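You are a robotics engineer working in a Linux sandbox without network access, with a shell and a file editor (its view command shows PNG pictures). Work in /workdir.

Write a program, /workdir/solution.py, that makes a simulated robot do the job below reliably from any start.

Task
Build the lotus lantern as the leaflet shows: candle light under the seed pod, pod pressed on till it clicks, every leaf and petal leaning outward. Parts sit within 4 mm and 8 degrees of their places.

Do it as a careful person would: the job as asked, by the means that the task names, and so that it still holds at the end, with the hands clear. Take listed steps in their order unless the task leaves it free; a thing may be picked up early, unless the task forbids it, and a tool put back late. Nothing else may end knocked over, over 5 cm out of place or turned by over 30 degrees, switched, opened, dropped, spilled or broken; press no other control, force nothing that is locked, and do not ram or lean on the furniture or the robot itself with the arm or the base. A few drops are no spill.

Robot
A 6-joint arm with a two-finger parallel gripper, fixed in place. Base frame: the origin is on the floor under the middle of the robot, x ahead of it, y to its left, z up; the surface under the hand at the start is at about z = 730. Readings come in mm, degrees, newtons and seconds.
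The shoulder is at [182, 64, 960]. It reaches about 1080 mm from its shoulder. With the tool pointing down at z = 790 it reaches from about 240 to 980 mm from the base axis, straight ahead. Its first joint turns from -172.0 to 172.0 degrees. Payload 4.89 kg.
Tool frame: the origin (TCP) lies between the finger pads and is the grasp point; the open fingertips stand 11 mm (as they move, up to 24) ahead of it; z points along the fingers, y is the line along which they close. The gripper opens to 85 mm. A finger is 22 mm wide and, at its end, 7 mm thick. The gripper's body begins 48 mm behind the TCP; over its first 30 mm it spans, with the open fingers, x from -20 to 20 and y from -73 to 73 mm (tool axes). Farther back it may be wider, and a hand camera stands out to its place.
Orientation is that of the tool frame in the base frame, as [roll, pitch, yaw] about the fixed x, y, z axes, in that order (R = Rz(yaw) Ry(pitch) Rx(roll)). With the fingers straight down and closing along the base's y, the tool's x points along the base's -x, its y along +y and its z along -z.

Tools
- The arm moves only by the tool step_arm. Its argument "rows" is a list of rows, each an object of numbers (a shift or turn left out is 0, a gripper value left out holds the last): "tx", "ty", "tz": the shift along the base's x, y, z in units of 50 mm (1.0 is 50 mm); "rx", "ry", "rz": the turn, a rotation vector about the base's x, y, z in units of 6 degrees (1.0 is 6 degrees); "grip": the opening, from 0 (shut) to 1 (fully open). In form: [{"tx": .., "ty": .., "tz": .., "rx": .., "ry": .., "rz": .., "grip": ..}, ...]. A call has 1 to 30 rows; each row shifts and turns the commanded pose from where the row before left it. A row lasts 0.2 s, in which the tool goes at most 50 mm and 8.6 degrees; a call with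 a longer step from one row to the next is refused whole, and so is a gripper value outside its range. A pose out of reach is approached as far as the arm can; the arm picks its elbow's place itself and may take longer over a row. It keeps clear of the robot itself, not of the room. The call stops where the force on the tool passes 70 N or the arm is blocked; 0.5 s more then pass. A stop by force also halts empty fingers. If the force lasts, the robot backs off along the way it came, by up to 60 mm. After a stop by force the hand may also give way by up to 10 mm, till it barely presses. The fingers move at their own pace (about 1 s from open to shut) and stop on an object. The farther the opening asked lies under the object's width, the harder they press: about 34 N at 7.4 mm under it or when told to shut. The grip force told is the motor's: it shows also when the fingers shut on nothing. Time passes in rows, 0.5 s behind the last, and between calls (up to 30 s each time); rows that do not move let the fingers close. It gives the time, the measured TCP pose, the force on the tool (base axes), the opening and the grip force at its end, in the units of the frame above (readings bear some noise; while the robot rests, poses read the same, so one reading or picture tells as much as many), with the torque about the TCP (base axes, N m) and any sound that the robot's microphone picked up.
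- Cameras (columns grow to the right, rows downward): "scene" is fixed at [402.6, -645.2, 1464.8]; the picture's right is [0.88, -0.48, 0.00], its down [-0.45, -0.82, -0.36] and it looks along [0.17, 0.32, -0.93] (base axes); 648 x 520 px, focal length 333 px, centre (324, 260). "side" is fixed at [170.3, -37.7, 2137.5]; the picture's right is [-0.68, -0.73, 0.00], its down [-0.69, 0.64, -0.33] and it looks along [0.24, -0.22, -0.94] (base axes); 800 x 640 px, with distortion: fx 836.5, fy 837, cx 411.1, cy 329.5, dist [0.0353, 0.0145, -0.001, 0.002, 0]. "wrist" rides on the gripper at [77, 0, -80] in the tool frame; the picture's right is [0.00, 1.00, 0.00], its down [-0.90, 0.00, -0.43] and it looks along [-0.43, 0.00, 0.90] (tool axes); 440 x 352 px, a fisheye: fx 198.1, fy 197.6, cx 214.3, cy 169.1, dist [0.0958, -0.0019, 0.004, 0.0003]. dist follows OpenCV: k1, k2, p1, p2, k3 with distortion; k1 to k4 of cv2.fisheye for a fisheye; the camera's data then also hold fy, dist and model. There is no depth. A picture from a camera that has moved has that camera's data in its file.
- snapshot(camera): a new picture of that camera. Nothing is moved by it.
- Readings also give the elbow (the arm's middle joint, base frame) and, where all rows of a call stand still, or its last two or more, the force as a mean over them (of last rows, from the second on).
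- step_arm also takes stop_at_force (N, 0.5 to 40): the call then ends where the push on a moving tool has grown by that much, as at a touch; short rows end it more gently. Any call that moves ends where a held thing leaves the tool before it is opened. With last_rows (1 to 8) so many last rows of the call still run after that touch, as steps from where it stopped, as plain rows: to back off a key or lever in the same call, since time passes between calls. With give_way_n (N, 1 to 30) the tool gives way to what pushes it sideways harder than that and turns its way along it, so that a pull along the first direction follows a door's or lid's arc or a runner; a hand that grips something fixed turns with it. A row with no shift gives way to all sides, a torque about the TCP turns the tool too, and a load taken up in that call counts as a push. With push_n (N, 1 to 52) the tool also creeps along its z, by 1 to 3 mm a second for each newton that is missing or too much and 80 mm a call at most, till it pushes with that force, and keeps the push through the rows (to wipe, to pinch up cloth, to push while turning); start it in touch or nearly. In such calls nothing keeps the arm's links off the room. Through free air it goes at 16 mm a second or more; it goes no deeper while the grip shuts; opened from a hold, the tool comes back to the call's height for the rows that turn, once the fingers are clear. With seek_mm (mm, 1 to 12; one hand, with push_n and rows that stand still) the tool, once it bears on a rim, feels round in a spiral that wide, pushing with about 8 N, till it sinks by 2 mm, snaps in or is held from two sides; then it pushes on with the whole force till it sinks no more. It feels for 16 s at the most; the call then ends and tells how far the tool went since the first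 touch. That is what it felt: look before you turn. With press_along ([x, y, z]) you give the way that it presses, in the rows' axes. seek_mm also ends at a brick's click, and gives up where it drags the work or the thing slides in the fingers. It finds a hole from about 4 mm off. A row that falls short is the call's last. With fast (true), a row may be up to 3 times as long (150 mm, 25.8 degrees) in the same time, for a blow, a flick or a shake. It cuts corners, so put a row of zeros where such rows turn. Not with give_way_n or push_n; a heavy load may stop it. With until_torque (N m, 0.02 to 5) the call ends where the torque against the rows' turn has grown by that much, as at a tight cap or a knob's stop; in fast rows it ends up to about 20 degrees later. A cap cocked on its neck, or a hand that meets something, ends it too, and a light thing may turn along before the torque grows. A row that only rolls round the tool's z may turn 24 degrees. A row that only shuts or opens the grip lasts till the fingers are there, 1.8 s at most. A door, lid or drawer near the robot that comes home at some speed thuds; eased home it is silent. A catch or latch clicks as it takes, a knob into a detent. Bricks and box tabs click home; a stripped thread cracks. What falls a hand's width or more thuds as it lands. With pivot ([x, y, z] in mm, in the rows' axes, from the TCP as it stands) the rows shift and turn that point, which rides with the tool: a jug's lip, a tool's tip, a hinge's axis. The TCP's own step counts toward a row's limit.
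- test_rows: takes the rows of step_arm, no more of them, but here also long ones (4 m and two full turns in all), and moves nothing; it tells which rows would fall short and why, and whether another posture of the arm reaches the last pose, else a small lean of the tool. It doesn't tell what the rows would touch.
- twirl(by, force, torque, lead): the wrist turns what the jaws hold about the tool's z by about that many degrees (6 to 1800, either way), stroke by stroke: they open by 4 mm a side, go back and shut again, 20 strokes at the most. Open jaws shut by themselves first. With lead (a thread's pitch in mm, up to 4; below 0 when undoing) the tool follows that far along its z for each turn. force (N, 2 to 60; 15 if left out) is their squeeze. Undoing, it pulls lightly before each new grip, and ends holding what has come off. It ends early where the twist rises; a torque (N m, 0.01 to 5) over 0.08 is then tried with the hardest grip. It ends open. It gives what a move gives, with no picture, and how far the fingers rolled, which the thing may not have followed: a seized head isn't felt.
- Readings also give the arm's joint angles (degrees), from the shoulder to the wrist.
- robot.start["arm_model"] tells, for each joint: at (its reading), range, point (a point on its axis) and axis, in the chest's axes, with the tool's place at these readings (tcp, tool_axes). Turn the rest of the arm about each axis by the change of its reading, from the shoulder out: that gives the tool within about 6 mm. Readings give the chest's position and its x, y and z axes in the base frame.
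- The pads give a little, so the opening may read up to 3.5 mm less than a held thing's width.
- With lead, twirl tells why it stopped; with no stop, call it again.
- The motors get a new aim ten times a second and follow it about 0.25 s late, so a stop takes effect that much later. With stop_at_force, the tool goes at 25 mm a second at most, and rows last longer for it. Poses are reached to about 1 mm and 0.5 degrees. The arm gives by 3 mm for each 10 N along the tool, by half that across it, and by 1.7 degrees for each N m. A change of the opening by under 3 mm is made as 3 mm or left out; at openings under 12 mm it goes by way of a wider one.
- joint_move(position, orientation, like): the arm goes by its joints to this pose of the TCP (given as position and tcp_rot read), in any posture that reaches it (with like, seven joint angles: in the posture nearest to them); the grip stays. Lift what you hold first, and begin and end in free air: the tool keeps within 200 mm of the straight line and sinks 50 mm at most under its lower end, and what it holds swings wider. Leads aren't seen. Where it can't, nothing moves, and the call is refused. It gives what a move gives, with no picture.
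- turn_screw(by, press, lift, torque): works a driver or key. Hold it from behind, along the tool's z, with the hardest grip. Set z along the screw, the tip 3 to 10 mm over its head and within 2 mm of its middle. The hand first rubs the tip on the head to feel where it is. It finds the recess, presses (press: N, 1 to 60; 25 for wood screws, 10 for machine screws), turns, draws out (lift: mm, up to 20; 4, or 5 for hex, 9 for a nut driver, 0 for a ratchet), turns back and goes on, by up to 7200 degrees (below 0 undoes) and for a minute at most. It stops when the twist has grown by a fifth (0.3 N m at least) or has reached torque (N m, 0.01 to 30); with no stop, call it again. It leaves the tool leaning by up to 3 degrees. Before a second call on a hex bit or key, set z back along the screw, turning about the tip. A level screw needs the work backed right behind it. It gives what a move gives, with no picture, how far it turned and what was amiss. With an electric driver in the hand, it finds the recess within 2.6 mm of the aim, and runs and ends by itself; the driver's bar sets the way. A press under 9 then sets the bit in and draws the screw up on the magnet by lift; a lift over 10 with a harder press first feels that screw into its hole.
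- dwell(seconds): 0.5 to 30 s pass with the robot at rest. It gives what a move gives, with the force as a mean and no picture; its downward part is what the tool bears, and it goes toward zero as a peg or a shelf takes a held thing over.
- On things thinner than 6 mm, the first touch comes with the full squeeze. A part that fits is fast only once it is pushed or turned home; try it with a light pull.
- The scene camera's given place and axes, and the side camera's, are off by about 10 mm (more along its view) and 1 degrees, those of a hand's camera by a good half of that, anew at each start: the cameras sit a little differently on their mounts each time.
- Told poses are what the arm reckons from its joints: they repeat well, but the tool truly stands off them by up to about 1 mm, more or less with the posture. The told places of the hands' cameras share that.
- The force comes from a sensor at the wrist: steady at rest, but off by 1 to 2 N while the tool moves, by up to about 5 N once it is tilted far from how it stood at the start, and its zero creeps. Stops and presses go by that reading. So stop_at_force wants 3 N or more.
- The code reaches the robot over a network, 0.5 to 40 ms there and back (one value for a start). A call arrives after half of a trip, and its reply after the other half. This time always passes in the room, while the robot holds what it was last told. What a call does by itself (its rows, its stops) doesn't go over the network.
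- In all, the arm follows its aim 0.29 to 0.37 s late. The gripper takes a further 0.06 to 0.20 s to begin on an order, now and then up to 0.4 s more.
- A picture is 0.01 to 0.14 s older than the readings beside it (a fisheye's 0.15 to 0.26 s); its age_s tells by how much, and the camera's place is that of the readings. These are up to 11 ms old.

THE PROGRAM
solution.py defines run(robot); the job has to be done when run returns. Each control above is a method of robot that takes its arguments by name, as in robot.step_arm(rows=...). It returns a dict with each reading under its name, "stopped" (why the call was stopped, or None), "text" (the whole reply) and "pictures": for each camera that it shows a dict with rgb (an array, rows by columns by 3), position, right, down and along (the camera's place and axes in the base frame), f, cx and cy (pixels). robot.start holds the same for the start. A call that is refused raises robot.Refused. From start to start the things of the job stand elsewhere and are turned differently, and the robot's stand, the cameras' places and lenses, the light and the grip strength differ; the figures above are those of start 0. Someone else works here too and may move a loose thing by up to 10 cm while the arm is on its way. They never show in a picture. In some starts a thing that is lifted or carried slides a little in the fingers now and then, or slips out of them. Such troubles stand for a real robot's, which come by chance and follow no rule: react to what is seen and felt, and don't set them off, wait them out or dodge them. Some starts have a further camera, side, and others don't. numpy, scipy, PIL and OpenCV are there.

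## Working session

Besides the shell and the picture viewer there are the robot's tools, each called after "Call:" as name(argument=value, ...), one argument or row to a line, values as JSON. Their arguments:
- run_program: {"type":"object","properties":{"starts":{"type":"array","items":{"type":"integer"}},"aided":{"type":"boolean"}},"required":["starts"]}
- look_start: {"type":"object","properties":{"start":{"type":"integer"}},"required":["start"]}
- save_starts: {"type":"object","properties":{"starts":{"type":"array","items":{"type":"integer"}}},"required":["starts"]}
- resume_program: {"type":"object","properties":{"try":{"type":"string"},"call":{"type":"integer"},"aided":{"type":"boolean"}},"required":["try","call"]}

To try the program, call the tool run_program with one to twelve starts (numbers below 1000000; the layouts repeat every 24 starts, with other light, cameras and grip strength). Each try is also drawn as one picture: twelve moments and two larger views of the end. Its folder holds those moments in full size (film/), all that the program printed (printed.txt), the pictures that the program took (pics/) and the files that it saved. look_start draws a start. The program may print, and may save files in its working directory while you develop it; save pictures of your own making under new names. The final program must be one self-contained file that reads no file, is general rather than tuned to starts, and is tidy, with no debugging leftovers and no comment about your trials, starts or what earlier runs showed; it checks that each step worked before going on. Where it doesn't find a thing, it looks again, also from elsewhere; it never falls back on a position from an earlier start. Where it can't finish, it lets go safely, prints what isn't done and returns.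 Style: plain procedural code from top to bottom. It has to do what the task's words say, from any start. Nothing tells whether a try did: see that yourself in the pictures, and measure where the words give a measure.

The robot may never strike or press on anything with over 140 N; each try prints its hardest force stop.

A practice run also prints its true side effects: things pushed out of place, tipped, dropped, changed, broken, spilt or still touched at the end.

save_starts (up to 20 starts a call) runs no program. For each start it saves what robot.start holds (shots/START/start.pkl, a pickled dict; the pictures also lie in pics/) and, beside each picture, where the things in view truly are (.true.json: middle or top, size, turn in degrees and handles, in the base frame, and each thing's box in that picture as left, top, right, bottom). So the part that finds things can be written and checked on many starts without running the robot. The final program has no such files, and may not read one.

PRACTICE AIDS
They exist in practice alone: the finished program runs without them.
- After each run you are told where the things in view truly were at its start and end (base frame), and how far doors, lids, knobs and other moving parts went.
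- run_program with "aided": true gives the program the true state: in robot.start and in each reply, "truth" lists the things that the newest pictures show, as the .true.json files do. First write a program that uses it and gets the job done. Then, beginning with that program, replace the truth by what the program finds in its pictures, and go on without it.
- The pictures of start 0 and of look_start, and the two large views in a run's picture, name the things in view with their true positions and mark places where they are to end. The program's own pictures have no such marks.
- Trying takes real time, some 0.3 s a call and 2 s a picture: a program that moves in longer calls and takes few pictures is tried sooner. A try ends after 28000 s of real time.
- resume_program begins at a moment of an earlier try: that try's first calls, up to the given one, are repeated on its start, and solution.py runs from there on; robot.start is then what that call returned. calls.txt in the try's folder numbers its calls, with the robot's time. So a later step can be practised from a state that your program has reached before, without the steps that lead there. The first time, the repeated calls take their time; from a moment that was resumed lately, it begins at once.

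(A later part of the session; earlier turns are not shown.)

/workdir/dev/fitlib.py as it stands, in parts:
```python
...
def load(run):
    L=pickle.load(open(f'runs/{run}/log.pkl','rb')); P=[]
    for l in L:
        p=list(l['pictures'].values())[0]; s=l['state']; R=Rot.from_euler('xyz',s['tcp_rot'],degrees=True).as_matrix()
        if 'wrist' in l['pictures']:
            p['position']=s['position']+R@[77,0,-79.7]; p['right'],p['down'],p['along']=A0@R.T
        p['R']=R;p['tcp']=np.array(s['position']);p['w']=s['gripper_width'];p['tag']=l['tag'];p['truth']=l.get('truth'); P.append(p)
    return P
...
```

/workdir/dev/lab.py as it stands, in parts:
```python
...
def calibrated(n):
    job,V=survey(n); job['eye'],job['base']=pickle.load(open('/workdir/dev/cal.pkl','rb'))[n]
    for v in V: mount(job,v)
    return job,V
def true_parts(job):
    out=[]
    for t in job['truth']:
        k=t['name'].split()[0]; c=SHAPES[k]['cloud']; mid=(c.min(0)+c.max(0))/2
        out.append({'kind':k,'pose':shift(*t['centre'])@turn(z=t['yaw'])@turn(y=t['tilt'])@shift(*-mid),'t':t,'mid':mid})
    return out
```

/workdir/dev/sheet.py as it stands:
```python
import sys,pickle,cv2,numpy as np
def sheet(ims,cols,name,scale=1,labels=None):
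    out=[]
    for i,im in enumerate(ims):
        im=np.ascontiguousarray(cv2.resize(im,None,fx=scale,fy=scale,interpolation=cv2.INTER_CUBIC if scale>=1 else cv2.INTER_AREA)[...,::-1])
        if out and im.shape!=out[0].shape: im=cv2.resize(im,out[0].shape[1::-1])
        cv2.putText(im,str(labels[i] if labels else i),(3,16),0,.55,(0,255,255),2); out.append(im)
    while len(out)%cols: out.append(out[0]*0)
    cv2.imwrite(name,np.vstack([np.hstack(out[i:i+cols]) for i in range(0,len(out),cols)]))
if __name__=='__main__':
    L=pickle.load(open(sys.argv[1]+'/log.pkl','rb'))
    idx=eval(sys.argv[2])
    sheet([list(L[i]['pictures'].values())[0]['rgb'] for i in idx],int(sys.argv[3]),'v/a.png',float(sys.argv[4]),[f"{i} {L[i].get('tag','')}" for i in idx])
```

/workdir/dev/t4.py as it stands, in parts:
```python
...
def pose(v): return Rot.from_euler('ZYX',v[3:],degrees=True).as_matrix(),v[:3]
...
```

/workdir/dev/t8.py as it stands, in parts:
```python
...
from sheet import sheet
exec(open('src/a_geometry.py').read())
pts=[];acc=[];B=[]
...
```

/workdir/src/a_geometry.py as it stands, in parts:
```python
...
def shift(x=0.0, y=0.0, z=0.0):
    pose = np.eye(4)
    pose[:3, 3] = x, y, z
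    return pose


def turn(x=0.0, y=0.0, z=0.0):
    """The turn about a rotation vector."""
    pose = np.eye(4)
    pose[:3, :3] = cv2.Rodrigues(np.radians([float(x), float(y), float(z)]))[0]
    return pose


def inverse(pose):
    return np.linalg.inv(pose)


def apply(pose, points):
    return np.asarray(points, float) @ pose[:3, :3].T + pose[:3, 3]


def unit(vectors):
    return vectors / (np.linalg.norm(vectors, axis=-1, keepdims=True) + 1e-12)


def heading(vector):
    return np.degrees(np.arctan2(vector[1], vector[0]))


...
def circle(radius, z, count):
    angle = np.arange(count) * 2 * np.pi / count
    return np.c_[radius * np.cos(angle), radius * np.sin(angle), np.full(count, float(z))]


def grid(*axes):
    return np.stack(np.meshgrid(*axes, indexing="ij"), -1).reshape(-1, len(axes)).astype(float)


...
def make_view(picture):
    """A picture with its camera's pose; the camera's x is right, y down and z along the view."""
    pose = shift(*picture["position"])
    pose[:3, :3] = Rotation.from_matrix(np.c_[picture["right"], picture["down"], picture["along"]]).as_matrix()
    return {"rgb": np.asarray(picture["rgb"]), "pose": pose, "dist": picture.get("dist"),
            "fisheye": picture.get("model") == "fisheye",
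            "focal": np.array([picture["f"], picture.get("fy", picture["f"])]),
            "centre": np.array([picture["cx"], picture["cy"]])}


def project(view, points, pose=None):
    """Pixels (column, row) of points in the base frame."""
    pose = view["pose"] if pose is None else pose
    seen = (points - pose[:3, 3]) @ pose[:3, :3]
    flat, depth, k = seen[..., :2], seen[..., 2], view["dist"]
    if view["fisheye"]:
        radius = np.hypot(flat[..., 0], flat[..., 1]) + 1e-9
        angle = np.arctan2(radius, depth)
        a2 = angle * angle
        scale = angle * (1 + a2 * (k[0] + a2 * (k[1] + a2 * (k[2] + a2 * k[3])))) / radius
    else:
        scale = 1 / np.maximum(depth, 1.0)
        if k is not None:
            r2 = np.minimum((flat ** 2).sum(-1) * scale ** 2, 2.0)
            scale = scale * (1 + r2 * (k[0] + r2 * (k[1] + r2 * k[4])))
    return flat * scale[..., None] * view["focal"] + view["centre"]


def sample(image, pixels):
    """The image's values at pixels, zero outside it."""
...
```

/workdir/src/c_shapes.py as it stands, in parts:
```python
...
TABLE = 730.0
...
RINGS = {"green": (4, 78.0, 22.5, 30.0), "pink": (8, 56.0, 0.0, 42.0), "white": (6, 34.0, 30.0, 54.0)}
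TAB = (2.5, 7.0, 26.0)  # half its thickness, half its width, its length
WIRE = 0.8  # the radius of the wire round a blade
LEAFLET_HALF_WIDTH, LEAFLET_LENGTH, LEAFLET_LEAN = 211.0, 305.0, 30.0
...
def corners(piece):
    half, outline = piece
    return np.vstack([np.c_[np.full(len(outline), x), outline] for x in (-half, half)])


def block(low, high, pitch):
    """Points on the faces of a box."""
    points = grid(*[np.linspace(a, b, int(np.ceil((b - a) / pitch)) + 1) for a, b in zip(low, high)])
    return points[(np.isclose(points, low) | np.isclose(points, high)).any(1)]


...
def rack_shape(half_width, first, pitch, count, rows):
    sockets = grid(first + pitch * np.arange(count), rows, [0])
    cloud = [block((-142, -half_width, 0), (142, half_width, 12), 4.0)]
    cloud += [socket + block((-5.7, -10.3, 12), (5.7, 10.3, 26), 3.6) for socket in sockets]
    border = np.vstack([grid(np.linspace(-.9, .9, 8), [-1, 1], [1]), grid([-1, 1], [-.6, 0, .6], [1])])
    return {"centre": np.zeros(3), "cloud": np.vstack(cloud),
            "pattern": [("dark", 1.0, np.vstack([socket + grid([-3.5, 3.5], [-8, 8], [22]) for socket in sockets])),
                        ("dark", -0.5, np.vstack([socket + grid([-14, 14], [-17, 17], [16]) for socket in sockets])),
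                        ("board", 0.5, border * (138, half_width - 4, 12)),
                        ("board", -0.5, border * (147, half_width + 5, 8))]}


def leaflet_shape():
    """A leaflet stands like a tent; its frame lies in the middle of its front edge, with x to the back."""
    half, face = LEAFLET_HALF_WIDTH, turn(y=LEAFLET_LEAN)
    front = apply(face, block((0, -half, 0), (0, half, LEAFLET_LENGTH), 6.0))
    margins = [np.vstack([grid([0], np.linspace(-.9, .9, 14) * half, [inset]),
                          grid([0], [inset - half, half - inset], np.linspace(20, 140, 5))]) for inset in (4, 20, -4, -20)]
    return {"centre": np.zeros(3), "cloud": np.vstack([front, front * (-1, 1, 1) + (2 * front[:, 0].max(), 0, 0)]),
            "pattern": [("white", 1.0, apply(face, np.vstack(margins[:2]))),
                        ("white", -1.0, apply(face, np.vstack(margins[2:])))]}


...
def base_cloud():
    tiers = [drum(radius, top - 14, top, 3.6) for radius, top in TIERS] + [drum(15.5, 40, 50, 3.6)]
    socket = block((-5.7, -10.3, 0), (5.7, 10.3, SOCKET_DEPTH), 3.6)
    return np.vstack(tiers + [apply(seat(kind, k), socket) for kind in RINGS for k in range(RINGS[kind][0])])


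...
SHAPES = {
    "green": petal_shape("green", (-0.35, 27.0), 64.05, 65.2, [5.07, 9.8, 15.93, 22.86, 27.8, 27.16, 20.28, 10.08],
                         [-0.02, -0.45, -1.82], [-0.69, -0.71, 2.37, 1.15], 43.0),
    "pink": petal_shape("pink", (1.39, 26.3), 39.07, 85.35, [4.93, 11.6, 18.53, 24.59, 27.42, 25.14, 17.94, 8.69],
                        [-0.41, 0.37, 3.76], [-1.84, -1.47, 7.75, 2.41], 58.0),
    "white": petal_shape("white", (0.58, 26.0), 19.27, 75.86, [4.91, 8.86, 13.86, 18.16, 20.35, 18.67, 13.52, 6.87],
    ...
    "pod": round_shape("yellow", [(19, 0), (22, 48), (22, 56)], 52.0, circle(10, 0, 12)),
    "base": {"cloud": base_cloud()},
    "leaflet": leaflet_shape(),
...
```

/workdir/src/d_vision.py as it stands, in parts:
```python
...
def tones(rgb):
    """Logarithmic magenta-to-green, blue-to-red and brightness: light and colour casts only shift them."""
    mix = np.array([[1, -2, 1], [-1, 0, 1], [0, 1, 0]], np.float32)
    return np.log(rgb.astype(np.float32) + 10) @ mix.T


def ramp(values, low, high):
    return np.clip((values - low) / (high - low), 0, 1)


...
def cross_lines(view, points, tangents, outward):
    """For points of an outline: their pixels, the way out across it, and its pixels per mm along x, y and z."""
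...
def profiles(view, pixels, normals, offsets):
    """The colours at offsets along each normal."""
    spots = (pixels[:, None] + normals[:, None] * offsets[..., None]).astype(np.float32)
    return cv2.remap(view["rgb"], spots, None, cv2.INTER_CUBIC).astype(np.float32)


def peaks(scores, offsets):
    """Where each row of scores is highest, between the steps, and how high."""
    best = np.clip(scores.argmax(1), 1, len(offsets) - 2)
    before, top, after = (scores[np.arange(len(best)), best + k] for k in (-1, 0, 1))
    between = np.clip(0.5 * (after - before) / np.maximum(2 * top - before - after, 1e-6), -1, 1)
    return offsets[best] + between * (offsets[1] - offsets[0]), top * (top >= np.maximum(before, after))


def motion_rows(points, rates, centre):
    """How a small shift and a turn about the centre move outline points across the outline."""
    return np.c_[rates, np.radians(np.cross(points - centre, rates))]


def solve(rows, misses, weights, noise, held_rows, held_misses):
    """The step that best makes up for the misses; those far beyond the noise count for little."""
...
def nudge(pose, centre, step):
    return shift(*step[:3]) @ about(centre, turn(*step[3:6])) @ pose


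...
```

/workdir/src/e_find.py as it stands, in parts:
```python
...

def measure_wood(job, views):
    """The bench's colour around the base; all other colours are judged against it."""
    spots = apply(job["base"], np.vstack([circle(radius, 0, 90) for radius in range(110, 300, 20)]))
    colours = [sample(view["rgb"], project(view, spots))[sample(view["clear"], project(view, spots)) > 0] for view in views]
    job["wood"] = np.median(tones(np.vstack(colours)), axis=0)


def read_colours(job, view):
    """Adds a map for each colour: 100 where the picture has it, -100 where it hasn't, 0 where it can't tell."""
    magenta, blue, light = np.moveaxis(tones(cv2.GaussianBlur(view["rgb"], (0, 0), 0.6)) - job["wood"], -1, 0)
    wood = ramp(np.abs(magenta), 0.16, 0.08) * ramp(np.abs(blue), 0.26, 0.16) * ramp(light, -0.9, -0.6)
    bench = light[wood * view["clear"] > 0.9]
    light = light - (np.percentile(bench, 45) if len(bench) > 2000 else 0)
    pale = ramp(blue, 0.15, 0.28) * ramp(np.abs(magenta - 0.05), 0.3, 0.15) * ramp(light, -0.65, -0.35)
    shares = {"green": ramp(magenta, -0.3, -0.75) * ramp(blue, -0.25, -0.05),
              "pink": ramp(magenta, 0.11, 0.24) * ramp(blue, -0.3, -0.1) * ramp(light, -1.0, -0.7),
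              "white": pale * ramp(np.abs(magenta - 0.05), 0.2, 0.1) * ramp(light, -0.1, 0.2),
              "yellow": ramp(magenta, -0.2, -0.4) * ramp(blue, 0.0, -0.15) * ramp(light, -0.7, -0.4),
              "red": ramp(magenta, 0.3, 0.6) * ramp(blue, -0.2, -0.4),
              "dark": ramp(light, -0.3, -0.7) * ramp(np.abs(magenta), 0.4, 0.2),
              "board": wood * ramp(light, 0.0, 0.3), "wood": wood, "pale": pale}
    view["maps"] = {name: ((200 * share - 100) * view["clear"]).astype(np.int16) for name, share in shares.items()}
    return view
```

View /workdir/v/a.png

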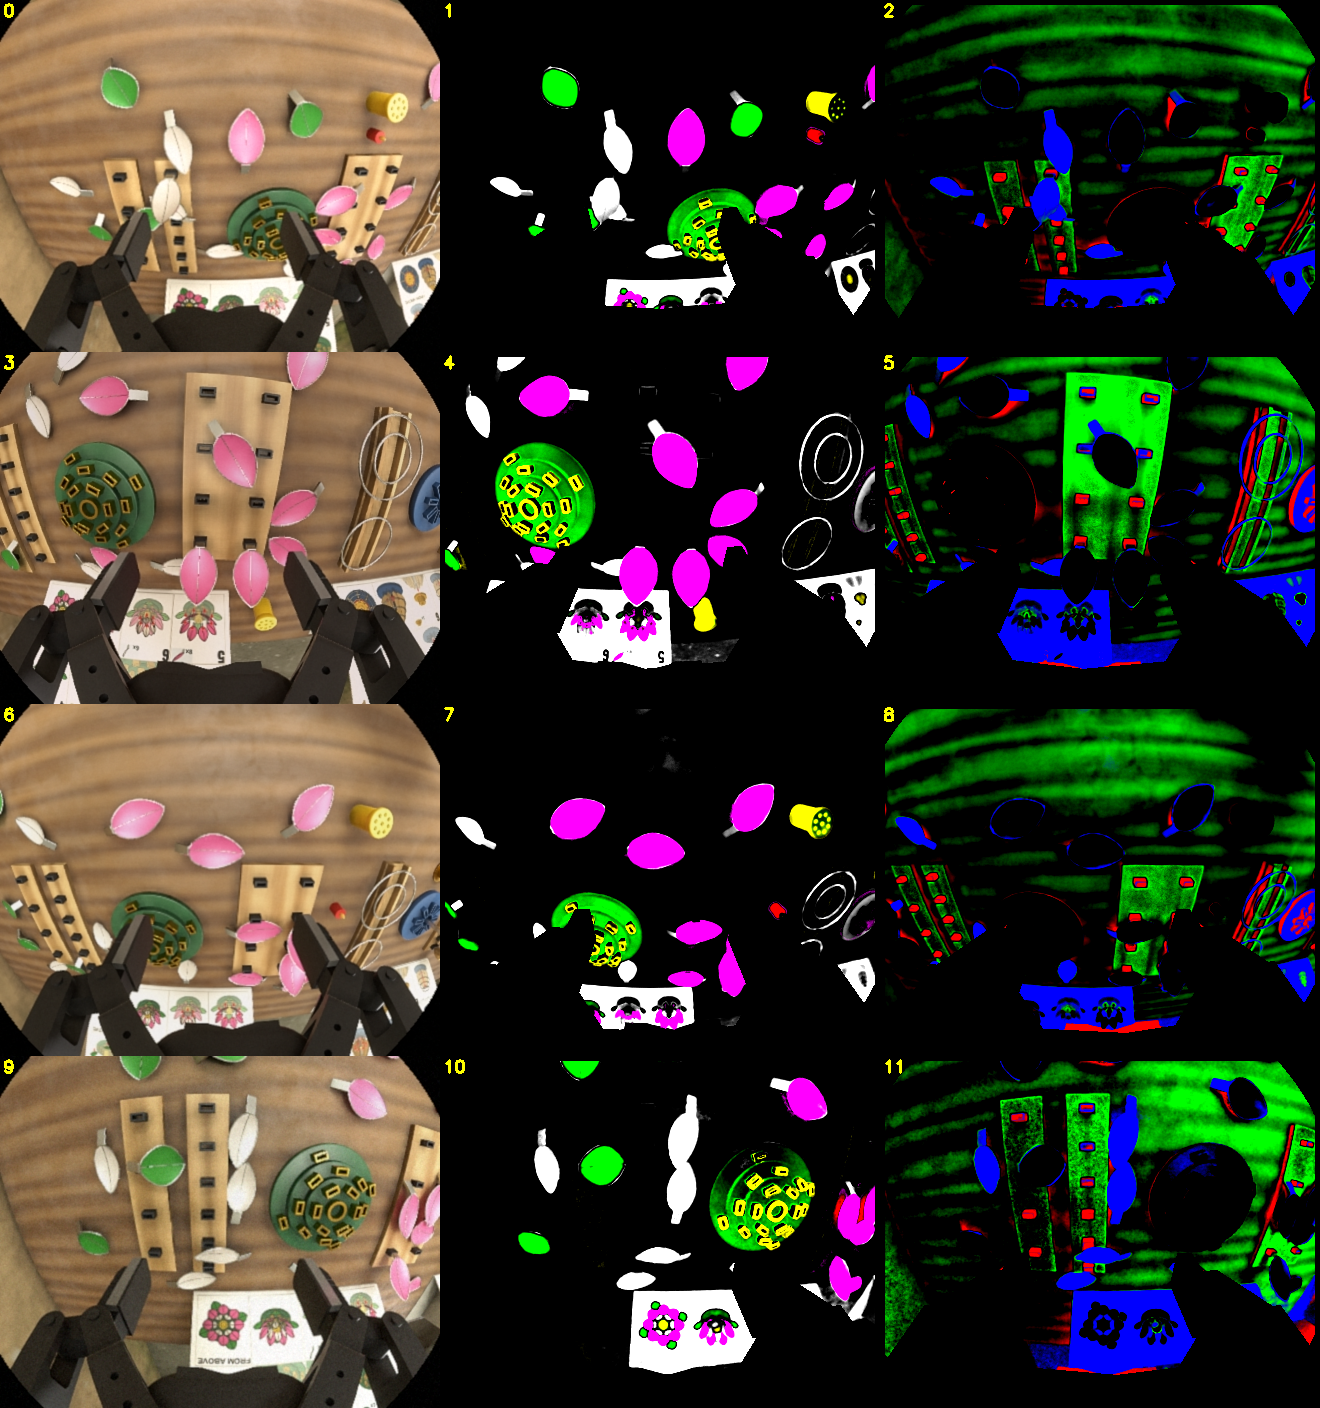

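```bash
cd /workdir && python3 - <<'E'
s=open('src/e_find.py').read()
s=s.replace('ramp(magenta, -0.3, -0.75) * ramp(blue, -0.25, -0.05)','ramp(magenta - 0.5 * light, -0.5, -0.9) * ramp(blue, -0.2, 0.0)')
s=s.replace('"board": wood * ramp(light, 0.0, 0.3)','"board": 0.5 + wood * np.clip(light - 0.1, -0.5, 0.5)')
s+='''

def motions(steps):
    """Many motions at once, each from a shift and a rotation vector."""
    poses = np.tile(np.eye(4), (len(steps), 1, 1))
    poses[:, :3, :3] = Rotation.from_rotvec(steps[:, 3:], degrees=True).as_matrix()
    poses[:, :3, 3] = steps[:, :3]
    return poses


def apply_all(poses, points):
    return points @ np.swapaxes(poses[..., :3, :3], -1, -2) + poses[..., None, :3, 3]


def best_views(views, point, count):
    """The pictures that show a place nearest and most freely."""
    around = point + circle(28, 0, 8)
    worth = np.array([sample(view["clear"], project(view, around)).mean() ** 2
                      / np.linalg.norm(view["pose"][:3, 3] - point) for view in views])
    return [views[k] for k in np.argsort(-worth)[:count] if worth[k] > 0.3 * worth.max()]


def likeness(views, kind, poses):
    """For each pose, how well the thing's pattern of colours lies on the pictures: 1 at the best."""
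    total, pattern = np.zeros(len(poses)), SHAPES[kind]["pattern"]
    for colour, weight, points in pattern:
        points = apply_all(poses, points).astype(np.float32)
        for view in views:
            total += weight * sample(view["maps"][colour], project(view, points)).mean(1)
    return total / (100 * max(len(views), 1) * sum(abs(weight) for _, weight, _ in pattern))


def search(views, kind, poses, spread, keep):
    """Improves the most likely of the poses by ever smaller random steps. Gives poses and scores, the best first."""
    shape, chance = SHAPES[kind], np.random.default_rng(1)
    outline = shape["cloud"][::len(shape["cloud"]) // 24]

    def rate(trials):
        sunk = np.maximum(TABLE - 2 - apply_all(trials, outline)[..., 2].min(1), 0)
        return likeness(views, kind, trials) - 0.02 * sunk

    scores, marks, chosen = rate(poses), apply_all(poses, outline[::3]), []
    for _ in range(keep):
        chosen.append(scores.argmax())
        scores[np.abs(marks - marks[chosen[-1]]).max((1, 2)) < 5 * spread[0]] -= 9
    poses = poses[chosen]
    for size in 0.8 ** np.arange(10):
        steps = chance.normal(size=(24, 6)) * spread * size
        steps = np.vstack([steps, -steps])
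        centres = np.array([shift(*apply(pose, shape["centre"])) for pose in poses])
        trials = centres[:, None] @ motions(steps) @ (inverse(centres) @ poses)[:, None]
        order = np.argsort(-rate(trials.reshape(-1, 4, 4)).reshape(keep, -1), axis=1)
        poses = centres @ motions(np.array([.35, .25, .17, .13, .1]) @ steps[order[:, :5]]) @ inverse(centres) @ poses
    scores = rate(poses)
    return poses[np.argsort(-scores)], np.sort(scores)[::-1]


def level_poses(frame, xs, ys, angles):
    return frame @ motions(grid(xs, ys, [0], [0], [0], angles))


def thing(kind, pose, **more):
    cloud = apply(pose, SHAPES[kind]["cloud"])
    return {"kind": kind, "pose": pose, "cloud": cloud, "tree": cKDTree(cloud),
            "centre": apply(pose, SHAPES[kind]["centre"]), **more}


def find_bench(job, views):
    """The frame of the work place: at the base, with x toward the leaflet. Tells how well the leaflet is seen."""
    poses = np.vstack([level_poses(job["base"] @ turn(z=angle), np.arange(100, 320, 12), np.arange(-120, 121, 30), [0])
                       for angle in range(0, 360, 6)])
    poses, scores = search(views, "leaflet", poses, (5, 12, 0, 0, 0, 2), 3)
    job["bench"] = shift(*job["base"][:3, 3]) @ turn(z=heading(poses[0][:3, 0]))
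    job["fixtures"] = [thing("leaflet", poses[0])]
    return scores[0]


def find_fixtures(job, views):
    """The leaflet, the one of the kit beside it, and the three racks."""
    leaflet = job["fixtures"][0]["pose"]
    racks = level_poses(job["bench"], np.arange(-100, 101, 7), np.arange(-420, 421, 10), np.arange(-12, 13, 4))
    beside = level_poses(leaflet, [0], np.r_[-900:-440:15, 440:900:15], [0])
    job["fixtures"] = []
    for kind, poses in (("leaflet", leaflet[None]), ("leaflet", beside),
                        ("pink rack", racks), ("white rack", racks), ("green rack", racks)):
        for other in job["fixtures"][2:]:
            poses = poses[other["tree"].query(poses[:, :3, 3], distance_upper_bound=25)[0] > 25]
        scores = np.zeros(len(poses))
        strips = np.round(apply(inverse(job["bench"]), poses[:, :3, 3])[:, 1] / 100)
        for strip in np.unique(strips):
            within = strips == strip
            scores[within] = likeness(best_views(views, poses[within, :3, 3].mean(0), 2), kind, poses[within])
        poses = poses[np.argsort(-scores)[:100]]
        poses, scores = search(best_views(views, poses[0][:3, 3], 8), kind, poses, (3, 4, 0, 0, 0, 1.2), 2)
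        job["fixtures"].append(thing(kind, poses[0], score=scores[0]))
'''
open('src/e_find.py','w').write(s)
s=open('src/c_shapes.py').read()
s=s.replace('("board", 0.5,','("board", 1.0,').replace('("board", -0.5,','("board", -1.0,').replace('{"cloud": base_cloud()}','{"centre": np.zeros(3), "cloud": base_cloud()}')
open('src/c_shapes.py','w').write(s)
s=open('src/a_geometry.py').read()
s=s.replace('''    pose = view["pose"] if pose is None else pose
    seen = (points - pose[:3, 3]) @ pose[:3, :3]
    flat, depth, k = seen[..., :2], seen[..., 2], view["dist"]
    if view["fisheye"]:
        radius = np.hypot(flat[..., 0], flat[..., 1]) + 1e-9
''','''    pose = (view["pose"] if pose is None else pose).astype(points.dtype)
    x, y, depth = pose[:3, :3].T @ (points.reshape(-1, 3).T - pose[:3, 3:])
    radius, k = np.sqrt(x * x + y * y) + 1e-6, view["dist"]
    if view["fisheye"]:
''').replace("np.minimum((flat ** 2).sum(-1) * scale ** 2, 2.0)","np.minimum((radius * scale) ** 2, 2.0)").replace('''    return flat * scale[..., None] * view["focal"] + view["centre"]''','''    pixels = [flat * scale * focal + centre for flat, focal, centre in zip((x, y), view["focal"], view["centre"])]
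    return np.stack(pixels, -1).reshape(points.shape[:-1] + (2,))''').replace('np.array([picture["f"], picture.get("fy", picture["f"])])','(float(picture["f"]), float(picture.get("fy", picture["f"])))').replace('np.array([picture["cx"], picture["cy"]])','(float(picture["cx"]), float(picture["cy"]))')
open('src/a_geometry.py','w').write(s)
E
cat > dev/t13.py <<'E'
from lab import *
out={}
for n in range(24):
    job,V=calibrated(n); t=time.time(); measure_wood(job,V[3:8]); [read_colours(job,v) for v in V]; t1=time.time()
    q=find_bench(job,V[:3]); t2=time.time(); find_fixtures(job,V); B=inverse(job['bench'])
    print(n,'%.2f %.0f'%(q,heading(job['bench'][:3,0])),' | '.join('%4.0f %4.0f %3.0f %.2f'%(*(B@f['pose'])[:2,3],heading((B@f['pose'])[:3,0]),f['score']) for f in job['fixtures']),'t %.1f %.1f %.1f'%(t1-t,t2-t1,time.time()-t2))
    out[n]=(job['bench'],[(f['kind'],f['pose']) for f in job['fixtures']])
pickle.dump(out,open('/workdir/dev/fix.pkl','wb'))
E
python3 dev/t13.py
```

```text
0 0.87 -0  198    0  -0 0.61 |  196  648  -0 0.51 |   -5  225  -0 0.25 |   -5 -186   0 0.40 |   -1 -273  -0 0.33 t 0.1 0.2 0.5
1 0.78 90  191   34  -0 0.54 |  201  590  -0 0.40 |   -3  226  -0 0.22 |   -6 -185  -0 0.32 |   -4 -275  -0 0.35 t 0.1 0.2 0.5
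2 0.79 -0  183  -25  -0 0.60 |  195  581  -1 0.40 |  -18  194   3 0.29 |   -5 -185  -0 0.29 |   -3 -276   0 0.36 t 0.2 0.3 0.7
3 0.77 0  182   12   0 0.57 |  193  647   1 0.38 |    3  210  -2 0.26 |   -6 -185  -0 0.33 |   -4 -275   0 0.25 t 0.1 0.2 0.5
4 0.81 1  192    7   0 0.60 |  209  636   0 0.43 |   72  223  -1 0.14 |   -9 -168   8 0.37 |  -12 -271  -1 0.31 t 0.1 0.2 0.6
5 0.75 0  199   -2  -0 0.55 |  200  649  -0 0.42 |  -27  207  -4 0.33 |   -6 -185  -0 0.38 |   32 -280  -0 0.22 t 0.2 0.2 0.7
6 0.81 0  199    3   0 0.61 |  200  649  -0 0.48 |   -4  225  -0 0.26 |   15 -163   1 0.33 |  -28 -267   3 0.22 t 0.2 0.2 0.7
7 0.77 1  195  -11   0 0.58 |  208  632   1 0.38 |   10  220  -7 0.27 |  -11 -172   6 0.23 |  -11 -276  -1 0.30 t 0.2 0.4 0.6
8 0.88 0  198    0   0 0.62 |  198  649  -0 0.48 |   -5  225   0 0.24 |   -5 -184  -0 0.35 |    3 -278  -1 0.36 t 0.2 0.2 0.6
9 0.74 0  198   -1  -0 0.53 |  200  649  -0 0.45 |   -4  224  -0 0.26 |   -6 -185  -0 0.37 |   -4 -275  -0 0.35 t 0.1 0.2 0.6
10 0.69 0  199    2   0 0.52 |  199  649  -0 0.42 |   -4  225   0 0.25 |   -6 -185  -0 0.34 |  -50 -264   2 0.32 t 0.2 0.2 0.7
11 0.72 90  198   -3  -0 0.53 |  202  650  -1 0.45 |   -3  224  -0 0.33 |  -19 -189  -3 0.29 |   -5 -276  -0 0.27 t 0.2 0.2 0.6
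12 0.70 2  196   -5  -0 0.48 |  213  578  -2 0.37 |    4  226  -1 0.22 |   -6 -164   3 0.22 |  -10 -260  -1 0.26 t 0.2 0.2 0.7
13 0.74 -1  194    4  -0 0.55 |  187  642   1 0.43 |   -8  225   1 0.30 |   -2 -185   1 0.38 |    1 -276   1 0.35 t 0.2 0.2 0.5
14 0.74 0  198   -1  -0 0.55 |  198  649  -0 0.43 |   -4  212   2 0.17 |   -5 -185  -0 0.34 |   -6 -267  -0 0.28 t 0.1 0.2 0.5
15 0.83 0  199    2   0 0.62 |  198  648  -0 0.47 |    3  194   4 0.21 |   -6 -185  -0 0.34 |   -3 -275  -0 0.17 t 0.2 0.2 0.7
16 0.71 -0  194   -6  -0 0.56 |  198  631  -0 0.40 |   -5  225   0 0.20 |   -5 -185   0 0.32 |   -4 -276   0 0.26 t 0.2 0.2 0.7
17 0.82 0  198    1   0 0.63 |  199  646  -1 0.47 |   -4  225  -0 0.23 |  -36 -181  -4 0.32 |   -5 -276  -1 0.15 t 0.2 0.2 0.6
18 0.82 -0  198    2   0 0.59 |  197  649  -0 0.48 |  -77  224   0 0.20 |    2 -189  -1 0.34 |   -3 -276   1 0.32 t 0.2 0.2 0.7
19 0.84 -0  198    1   0 0.62 |  198  650  -0 0.49 |   -2  218   1 0.37 |   -5 -185  -0 0.41 |   21 -272   2 0.27 t 0.1 0.2 0.6
20 0.80 1  199   -3  -0 0.56 |  202  648  -0 0.43 |   -3  225  -0 0.31 |    3 -190  -1 0.28 |   -5 -274  -0 0.35 t 0.2 0.2 0.6
21 0.78 -1  198    1   0 0.55 |  194  650   0 0.45 |   -7  225  -0 0.19 |   -5 -186  -0 0.26 |   -3 -276   0 0.28 t 0.2 0.2 0.6
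22 0.85 91  198   17  -0 0.64 |  204  647  -0 0.50 |   -2  224  -1 0.35 |   -7 -186  -0 0.35 |   -6 -276  -0 0.30 t 0.2 0.2 0.6
23 0.84 -0  180   21   0 0.64 |  194  649   1 0.49 |    3  219   1 0.31 |    0 -173  -7 0.34 |   -3 -276   0 0.30 t 0.2 0.2 0.7
```

```bash
cd /workdir && python3 - <<'E'
s=open('src/e_find.py').read()
s=s.replace('.mean(0), 2), kind','.mean(0), 5), kind').replace("(3, 4, 0, 0, 0, 1.2), 2)","(3, 4, 0, 0, 0, 1.2), 4)")
s+='''

def silhouette(view, corners, pitch):
    """Points along the outline of a convex body in a picture, with the ways along it and out of it."""
    ends = corners[cv2.convexHull(project(view, corners).astype(np.float32), returnPoints=False)[:, 0]]
    ways = np.roll(ends, -1, 0) - ends
    lengths = np.linalg.norm(ways, axis=1)
    marks = np.arange(pitch / 2, lengths.sum(), pitch)
    side = np.searchsorted(np.cumsum(lengths), marks)
    points = ends[side] + unit(ways[side]) * (marks - (np.cumsum(lengths) - lengths)[side])[:, None]
    outward = unit(np.cross(ways[side], points - view["pose"][:3, 3]))
    return points, unit(ways[side]), outward * np.sign(((points - corners.mean(0)) * outward).sum(1))[:, None]


def unhidden(view, points, others):
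    """Which of the points no other thing hides from the camera; others is a tree of those things' points."""
    clear = sample(view["clear"], project(view, points)) > 0
    if others is None:
        return clear
    rays = points[:, None] + unit(view["pose"][:3, 3] - points)[:, None] * np.arange(4, 100, 4.0)[:, None]
    return clear & np.isinf(others.query(rays, distance_upper_bound=2.8)[0]).all(1)


def edges(job, view, kind, pose, reach, others):
    """A part's edges in a picture: model points, their rates, how far off they are seen, weights, and their sort."""
    shape, camera = SHAPES[kind], view["pose"][:3, 3]
    lines = [(silhouette(view, apply(pose, shape["solid"]), 3.5), "tab" if kind in RINGS else "solid")]
    if kind in RINGS:
        lines += [((apply(pose, shape[sort][0]), *shape[sort][1:] @ pose[:3, :3].T), sort) for sort in ("rim", "rib")]
    points, tangents, outward = (np.vstack([parts[k] for parts, _ in lines]) for k in range(3))
    sorts = np.concatenate([[sort] * len(parts[0]) for parts, sort in lines])
    pixels, normals, rates = cross_lines(view, points, tangents, outward)
    scale = np.linalg.norm(rates, axis=1)
    shown = unhidden(view, points, others) & ((rates * outward).sum(1) > 0.3 * scale)
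    shown &= (sorts != "tab") | (apply(inverse(pose), points)[:, 2] < TAB[2] - 5)
    if kind in RINGS:
        blade = cv2.convexHull(pixels[sorts != "tab"].astype(np.float32))
        shown[sorts == "tab"] &= [cv2.pointPolygonTest(blade, pixel, True) < -2 for pixel in pixels[sorts == "tab"]]
    offsets, wire = np.arange(-reach, reach + 0.1, 0.25), (WIRE * scale * (sorts == "rim"))[:, None]

    def colours(extra):
        return profiles(view, pixels, normals, offsets + extra) * job["balance"]

    inner, outer = colours(-wire - 0.6) - colours(-wire + 0.6), colours(wire - 0.6) - colours(wire + 0.6)
    paler = np.maximum(outer @ TINTS["white"], 0)
    left, right = colours(-1.3), colours(1.3)
    scores = {"solid": inner @ TINTS[kind],
              "tab": np.linalg.norm(outer, axis=2) * 0.4 + paler,
              "rim": np.linalg.norm(outer, axis=2) * 0.3 + paler if kind == "white" else inner @ TINTS[kind] + 0.3 * paler,
              "rib": 0.4 * (np.linalg.norm(2 * colours(0) - left - right, axis=2) - np.linalg.norm(left - right, axis=2))}
    scores = np.select([(sorts == sort)[:, None] for sort in scores], list(scores.values()))
    misses, strength = peaks(scores * (1 - 0.35 * (offsets / reach) ** 2), offsets)
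    return [each[shown] for each in (points, rates, misses, ramp(strength, 3, 10), sorts)]


def refine(job, views, kind, pose, others=None, reaches=(3.0, 2.0, 1.5, 1.5), prior=None):
    """Fits a part's edges to the pictures. Gives its pose and the share of its edges that are seen where they belong."""
    held, moved = np.diag([.1, .1, .1, .1, .1, .1]) if prior is None else prior, np.zeros(6)
    for reach in reaches:
        found = [edges(job, view, kind, pose, reach, others) for view in views]
        points, rates, misses, weights, sorts = (np.concatenate(each) for each in zip(*found))
        centre = apply(pose, SHAPES[kind]["centre"])
        rows = motion_rows(points, rates, centre)
        step = solve(rows, misses, weights, 0.25 * reach, held, -held @ moved)
        pose, moved = nudge(pose, centre, step), moved + step
    agreed = weights * ramp(np.abs(misses - rows @ step), 0.9, 0.4)
    return pose, agreed.sum() / max(len(agreed), 20 * len(views))


def cover(views, hulls, colours):
    """Takes what a found thing covers out of the pictures' colour maps."""
    for view in views:
        for hull in hulls:
            if ((hull - view["pose"][:3, 3]) @ view["pose"][:3, 2]).min() > 0:
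                outline = cv2.convexHull(np.round(project(view, hull)).astype(np.int32))
                for colour in colours:
                    cv2.fillConvexPoly(view["maps"][colour], outline, -15)
                    cv2.polylines(view["maps"][colour], [outline], True, -15, 3)


def hulls_of(part):
    return [apply(part["pose"], hull) for hull in SHAPES[part["kind"]]["hulls"]]


def tree_near(things, point, reach):
    clouds = [other["cloud"][np.abs(other["cloud"] - point).max(1) < reach] for other in things]
    return cKDTree(np.vstack(clouds + [np.zeros(3)]), balanced_tree=False)


def lying_poses(kind, place, count):
    """Random ways for a part to lie or stand with its middle near a place."""
    shape, chance = SHAPES[kind], np.random.default_rng(2)
    if kind in RINGS:
        ways = [(shape["rest"], 4), (shape["rest"], 20), (shape["rest"], 20), (shape["rest"], 45), (np.eye(4), 3),
                (turn(x=180) @ turn(y=90 - shape["lean"] * 0.7), 20)]
    else:
        ways = [(np.eye(4), 0), (turn(y=90), 5)]
    poses = []
    for attitude, wobble in ways:
        steps = chance.normal(size=(count, 6)) * (4, 4, 4, 0, 0, 0)
        steps[:, 5] = np.arange(count) * 360 / count
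        poses.append(motions(steps) @ motions(chance.normal(size=(count, 6)) * (0, 0, 0, wobble, wobble, 0)) @ attitude)
    return shift(*place) @ np.vstack(poses) @ shift(*-shape["centre"])


def find_parts(job, views, known, middle, half):
    """Adds to the known parts those that the pictures show besides, in a rectangle about a place on the bench."""
    axes = [np.arange(-h, h + 1, 6.0) for h in half] + [np.arange(6, 90, 11.0)]
    frame = shift(*middle[:2], TABLE) @ turn(z=heading(job["bench"][:3, 0]))
    cells = apply(frame, grid(*axes)).astype(np.float32).reshape(*map(len, axes), 3)
    views = [dict(view, maps={name: each.copy() for name, each in view["maps"].items()}) for view in views]
    colours = [SHAPES[kind]["pattern"][0][0] for kind in COUNTS]
    for part in known:
        cover(views, hulls_of(part), colours + ["pale"])
    for leaflet in job["fixtures"][:2]:
        cover(views, hulls_of(leaflet), ["white", "pale"])
    sums, weights = 0, 1e-9
    for view in views:
        pixels = project(view, cells)
        weight = (300 / np.linalg.norm(cells - view["pose"][:3, 3].astype(np.float32), axis=-1)) ** 3
        sums = sums + weight * np.array([sample(view["maps"][colour], pixels) for colour in colours])
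        weights = weights + weight * sample(view["clear"], pixels)
    charts = sums / (100 * (weights + 0.15))
    for leaflet in job["fixtures"][:2]:
        x, y, z = np.moveaxis(apply(inverse(leaflet["pose"] @ turn(y=LEAFLET_LEAN)), cells), -1, 0)
        charts[:, (x > -3) & (np.abs(y) < LEAFLET_HALF_WIDTH + 3)] = -1
    parts = list(known)
    for kind, chart in zip(COUNTS, charts):
        chart = cv2.GaussianBlur(chart, (0, 0), SHAPES[kind]["width"] / 30)
        colour, trials = SHAPES[kind]["pattern"][0][0], 0
        while chart.max() > -0.25 and trials < 3 * COUNTS[kind] + 2:
            place = cells[np.unravel_index(chart.argmax(), chart.shape)].astype(float)
            peak = chart.max()
            chart[np.linalg.norm((cells - place) * (1, 1, 0.7), axis=-1) < 20] = -1
            near = best_views(views, place, 5)
            if np.mean([sample(view["maps"][colour], project(view, place + circle(6, 0, 6))) for view in near]) < 0:
                continue
            trials += 1
            others = tree_near(parts, place, 130)
            poses, scores = search(near[:4], kind, lying_poses(kind, place, 200), (2.5, 2.5, 2.5, 9, 9, 9), 5)
            fits = [refine(job, near, kind, pose, others) for pose in poses[scores > scores[0] - 0.08][:3]]
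            scores = likeness(near, kind, np.array([pose for pose, _ in fits]))
            best = np.argmax(scores + [quality for _, quality in fits])
            TRIALS.append((kind, place, peak, scores[best], fits[best][1]))
            if scores[best] > 0.3 and fits[best][1] > 0.4:
                parts.append(thing(kind, fits[best][0], quality=fits[best][1], score=scores[best]))
                cover(views, hulls_of(parts[-1]), colours + ["pale"])
    return parts
TRIALS = []
'''
s=s.replace('''    job["wood"] = np.median(tones(np.vstack(colours)), axis=0)
''','''    job["wood"] = np.median(tones(np.vstack(colours)), axis=0)
    job["balance"] = (WOOD / np.median(np.vstack(colours), axis=0)).astype(np.float32)
''')
s=s.replace('''def measure_wood''','''WOOD = np.array([140.0, 106.0, 78.0])  # the bench's colour in neutral light
TINTS = {"green": (-0.7, 1.0, -0.3), "pink": (0.6, -1.2, 0.6), "white": (-0.6, 0.0, 1.0),
         "candle": (0.7, -1.2, 0.3), "pod": (0.0, 0.7, -0.9)}


def measure_wood''')
open('src/e_find.py','w').write(s)
s=open('src/c_shapes.py').read()
s=s.replace('TAB = (2.5','COUNTS = {"candle": 1, "pod": 1, "green": 4, "pink": 8, "white": 6}  # in the leaflet\'s order\nTAB = (2.5')
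s=s.replace('''            "pattern": [("white", 1.0, apply''','''            "hulls": [apply(face, corner + block((0, 0, 0), (0, half / 3, 75), 40))
                      for corner in grid([0], np.arange(-3, 3) * half / 3, [0, 75, 150])],
            "pattern": [("white", 1.0, apply''')
open('src/c_shapes.py','w').write(s)
E
cat >> dev/lab.py <<'E'
def surveyed(n):
    job,V=calibrated(n); measure_wood(job,V[3:8]); [read_colours(job,v) for v in V]
    job['bench'],F=pickle.load(open('/workdir/dev/fix.pkl','rb'))[n]; job['fixtures']=[thing(*f) for f in F]
    return job,V
def compare(job,parts):
    out=[]
    for t in true_parts(job):
        c=np.array(t['t']['centre']); P=[p for p in parts if p['kind']==t['kind']]
        if not P: out.append((t,None,np.full(5,99))); continue
        p=min(P,key=lambda p:np.linalg.norm(apply(p['pose'],t['mid'])-c)); R=p['pose']
        out.append((t,p,np.r_[apply(R,t['mid'])-c,(heading(R[:3,0])-t['t']['yaw']+180)%360-180,np.degrees(np.arccos(R[2,2]))-t['t']['tilt']]))
    return out
E
cat > dev/t14.py <<'E'
from lab import *
for n in eval(sys.argv[1]):
    job,V=surveyed(n); t=time.time(); TRIALS.clear()
    P=find_parts(job,V[3:],[],apply(job['bench'],[-30,-40,0]),(370,500))
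    print(n,'t %.1f'%(time.time()-t),len(TRIALS),[sum(p['kind']==k for p in P) for k in COUNTS],'weak',[(p['kind'],round(float(p['score']),2),round(float(p['quality']),2)) for p in P if p['quality']<.6 or p['score']<.45])
    C=compare(job,P)
    for t,p,e in C:
        if abs(e[:3]).max()>2.5 or abs(e[3])>8 or abs(e[4])>3: print('   BAD',t['kind'],t['t']['centre'],t['t']['tilt'],e)
    pickle.dump(([(p['kind'],p['pose'],p['score'],p['quality']) for p in P],[(t['kind'],e) for t,p,e in C],TRIALS),open(f'/workdir/dev/parts{n}.pkl','wb'))
E
python3 dev/t13.py | cut -c1-150 | sed -n '5p;19p'; (python3 dev/t14.py "range(0,12)" > /tmp/a.txt & python3 dev/t14.py "range(12,24)" > /tmp/b.txt; wait; cat /tmp/a.txt /tmp/b.txt)
```

```text
4 0.81 1  192    7   0 0.60 |  209  636   0 0.43 |    0  224  -1 0.18 |   -9 -168   8 0.37 |  -12 -271  -1 0.32 t 0.2 0.2 1.0
18 0.82 -0  198    2   0 0.59 |  197  649  -0 0.48 |   -4  224   0 0.18 |    2 -189  -1 0.34 |   -3 -276   1 0.32 t 0.2 0.2 1.1
numpy/_core/fromnumeric.py:3860: RuntimeWarning: Mean of empty slice.
  return _methods._mean(a, axis=axis, dtype=dtype,
numpy/_core/_methods.py:144: RuntimeWarning: invalid value encountered in scalar divide
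  ret = ret.dtype.type(ret / rcount)
Traceback (most recent call last):
  File "/workdir/dev/t14.py", line 4, in <module>
    P=find_parts(job,V[3:],[],apply(job['bench'],[-30,-40,0]),(370,500))
  File "/workdir/src/e_find.py", line 269, in find_parts
    fits = [refine(job, near, kind, pose, others) for pose in poses[scores > scores[0] - 0.08][:3]]
            ~~~~~~^^^^^^^^^^^^^^^^^^^^^^^^^^^^^^^
  File "/workdir/src/e_find.py", line 189, in refine
    points, rates, misses, weights, sorts = (np.concatenate(each) for each in zip(*found))
    ^^^^^^^^^^^^^^^^^^^^^^^^^^^^^^^^^^^^^
ValueError: not enough values to unpack (expected 5, got 0)
numpy/_core/fromnumeric.py:3860: RuntimeWarning: Mean of empty slice.
  return _methods._mean(a, axis=axis, dtype=dtype,
numpy/_core/_methods.py:144: RuntimeWarning: invalid value encountered in scalar divide
  ret = ret.dtype.type(ret / rcount)
Traceback (most recent call last):
  File "/workdir/dev/t14.py", line 4, in <module>
    P=find_parts(job,V[3:],[],apply(job['bench'],[-30,-40,0]),(370,500))
  File "/workdir/src/e_find.py", line 269, in find_parts
    fits = [refine(job, near, kind, pose, others) for pose in poses[scores > scores[0] - 0.08][:3]]
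            ~~~~~~^^^^^^^^^^^^^^^^^^^^^^^^^^^^^^^
  File "/workdir/src/e_find.py", line 189, in refine
    points, rates, misses, weights, sorts = (np.concatenate(each) for each in zip(*found))
    ^^^^^^^^^^^^^^^^^^^^^^^^^^^^^^^^^^^^^
ValueError: not enough values to unpack (expected 5, got 0)
```

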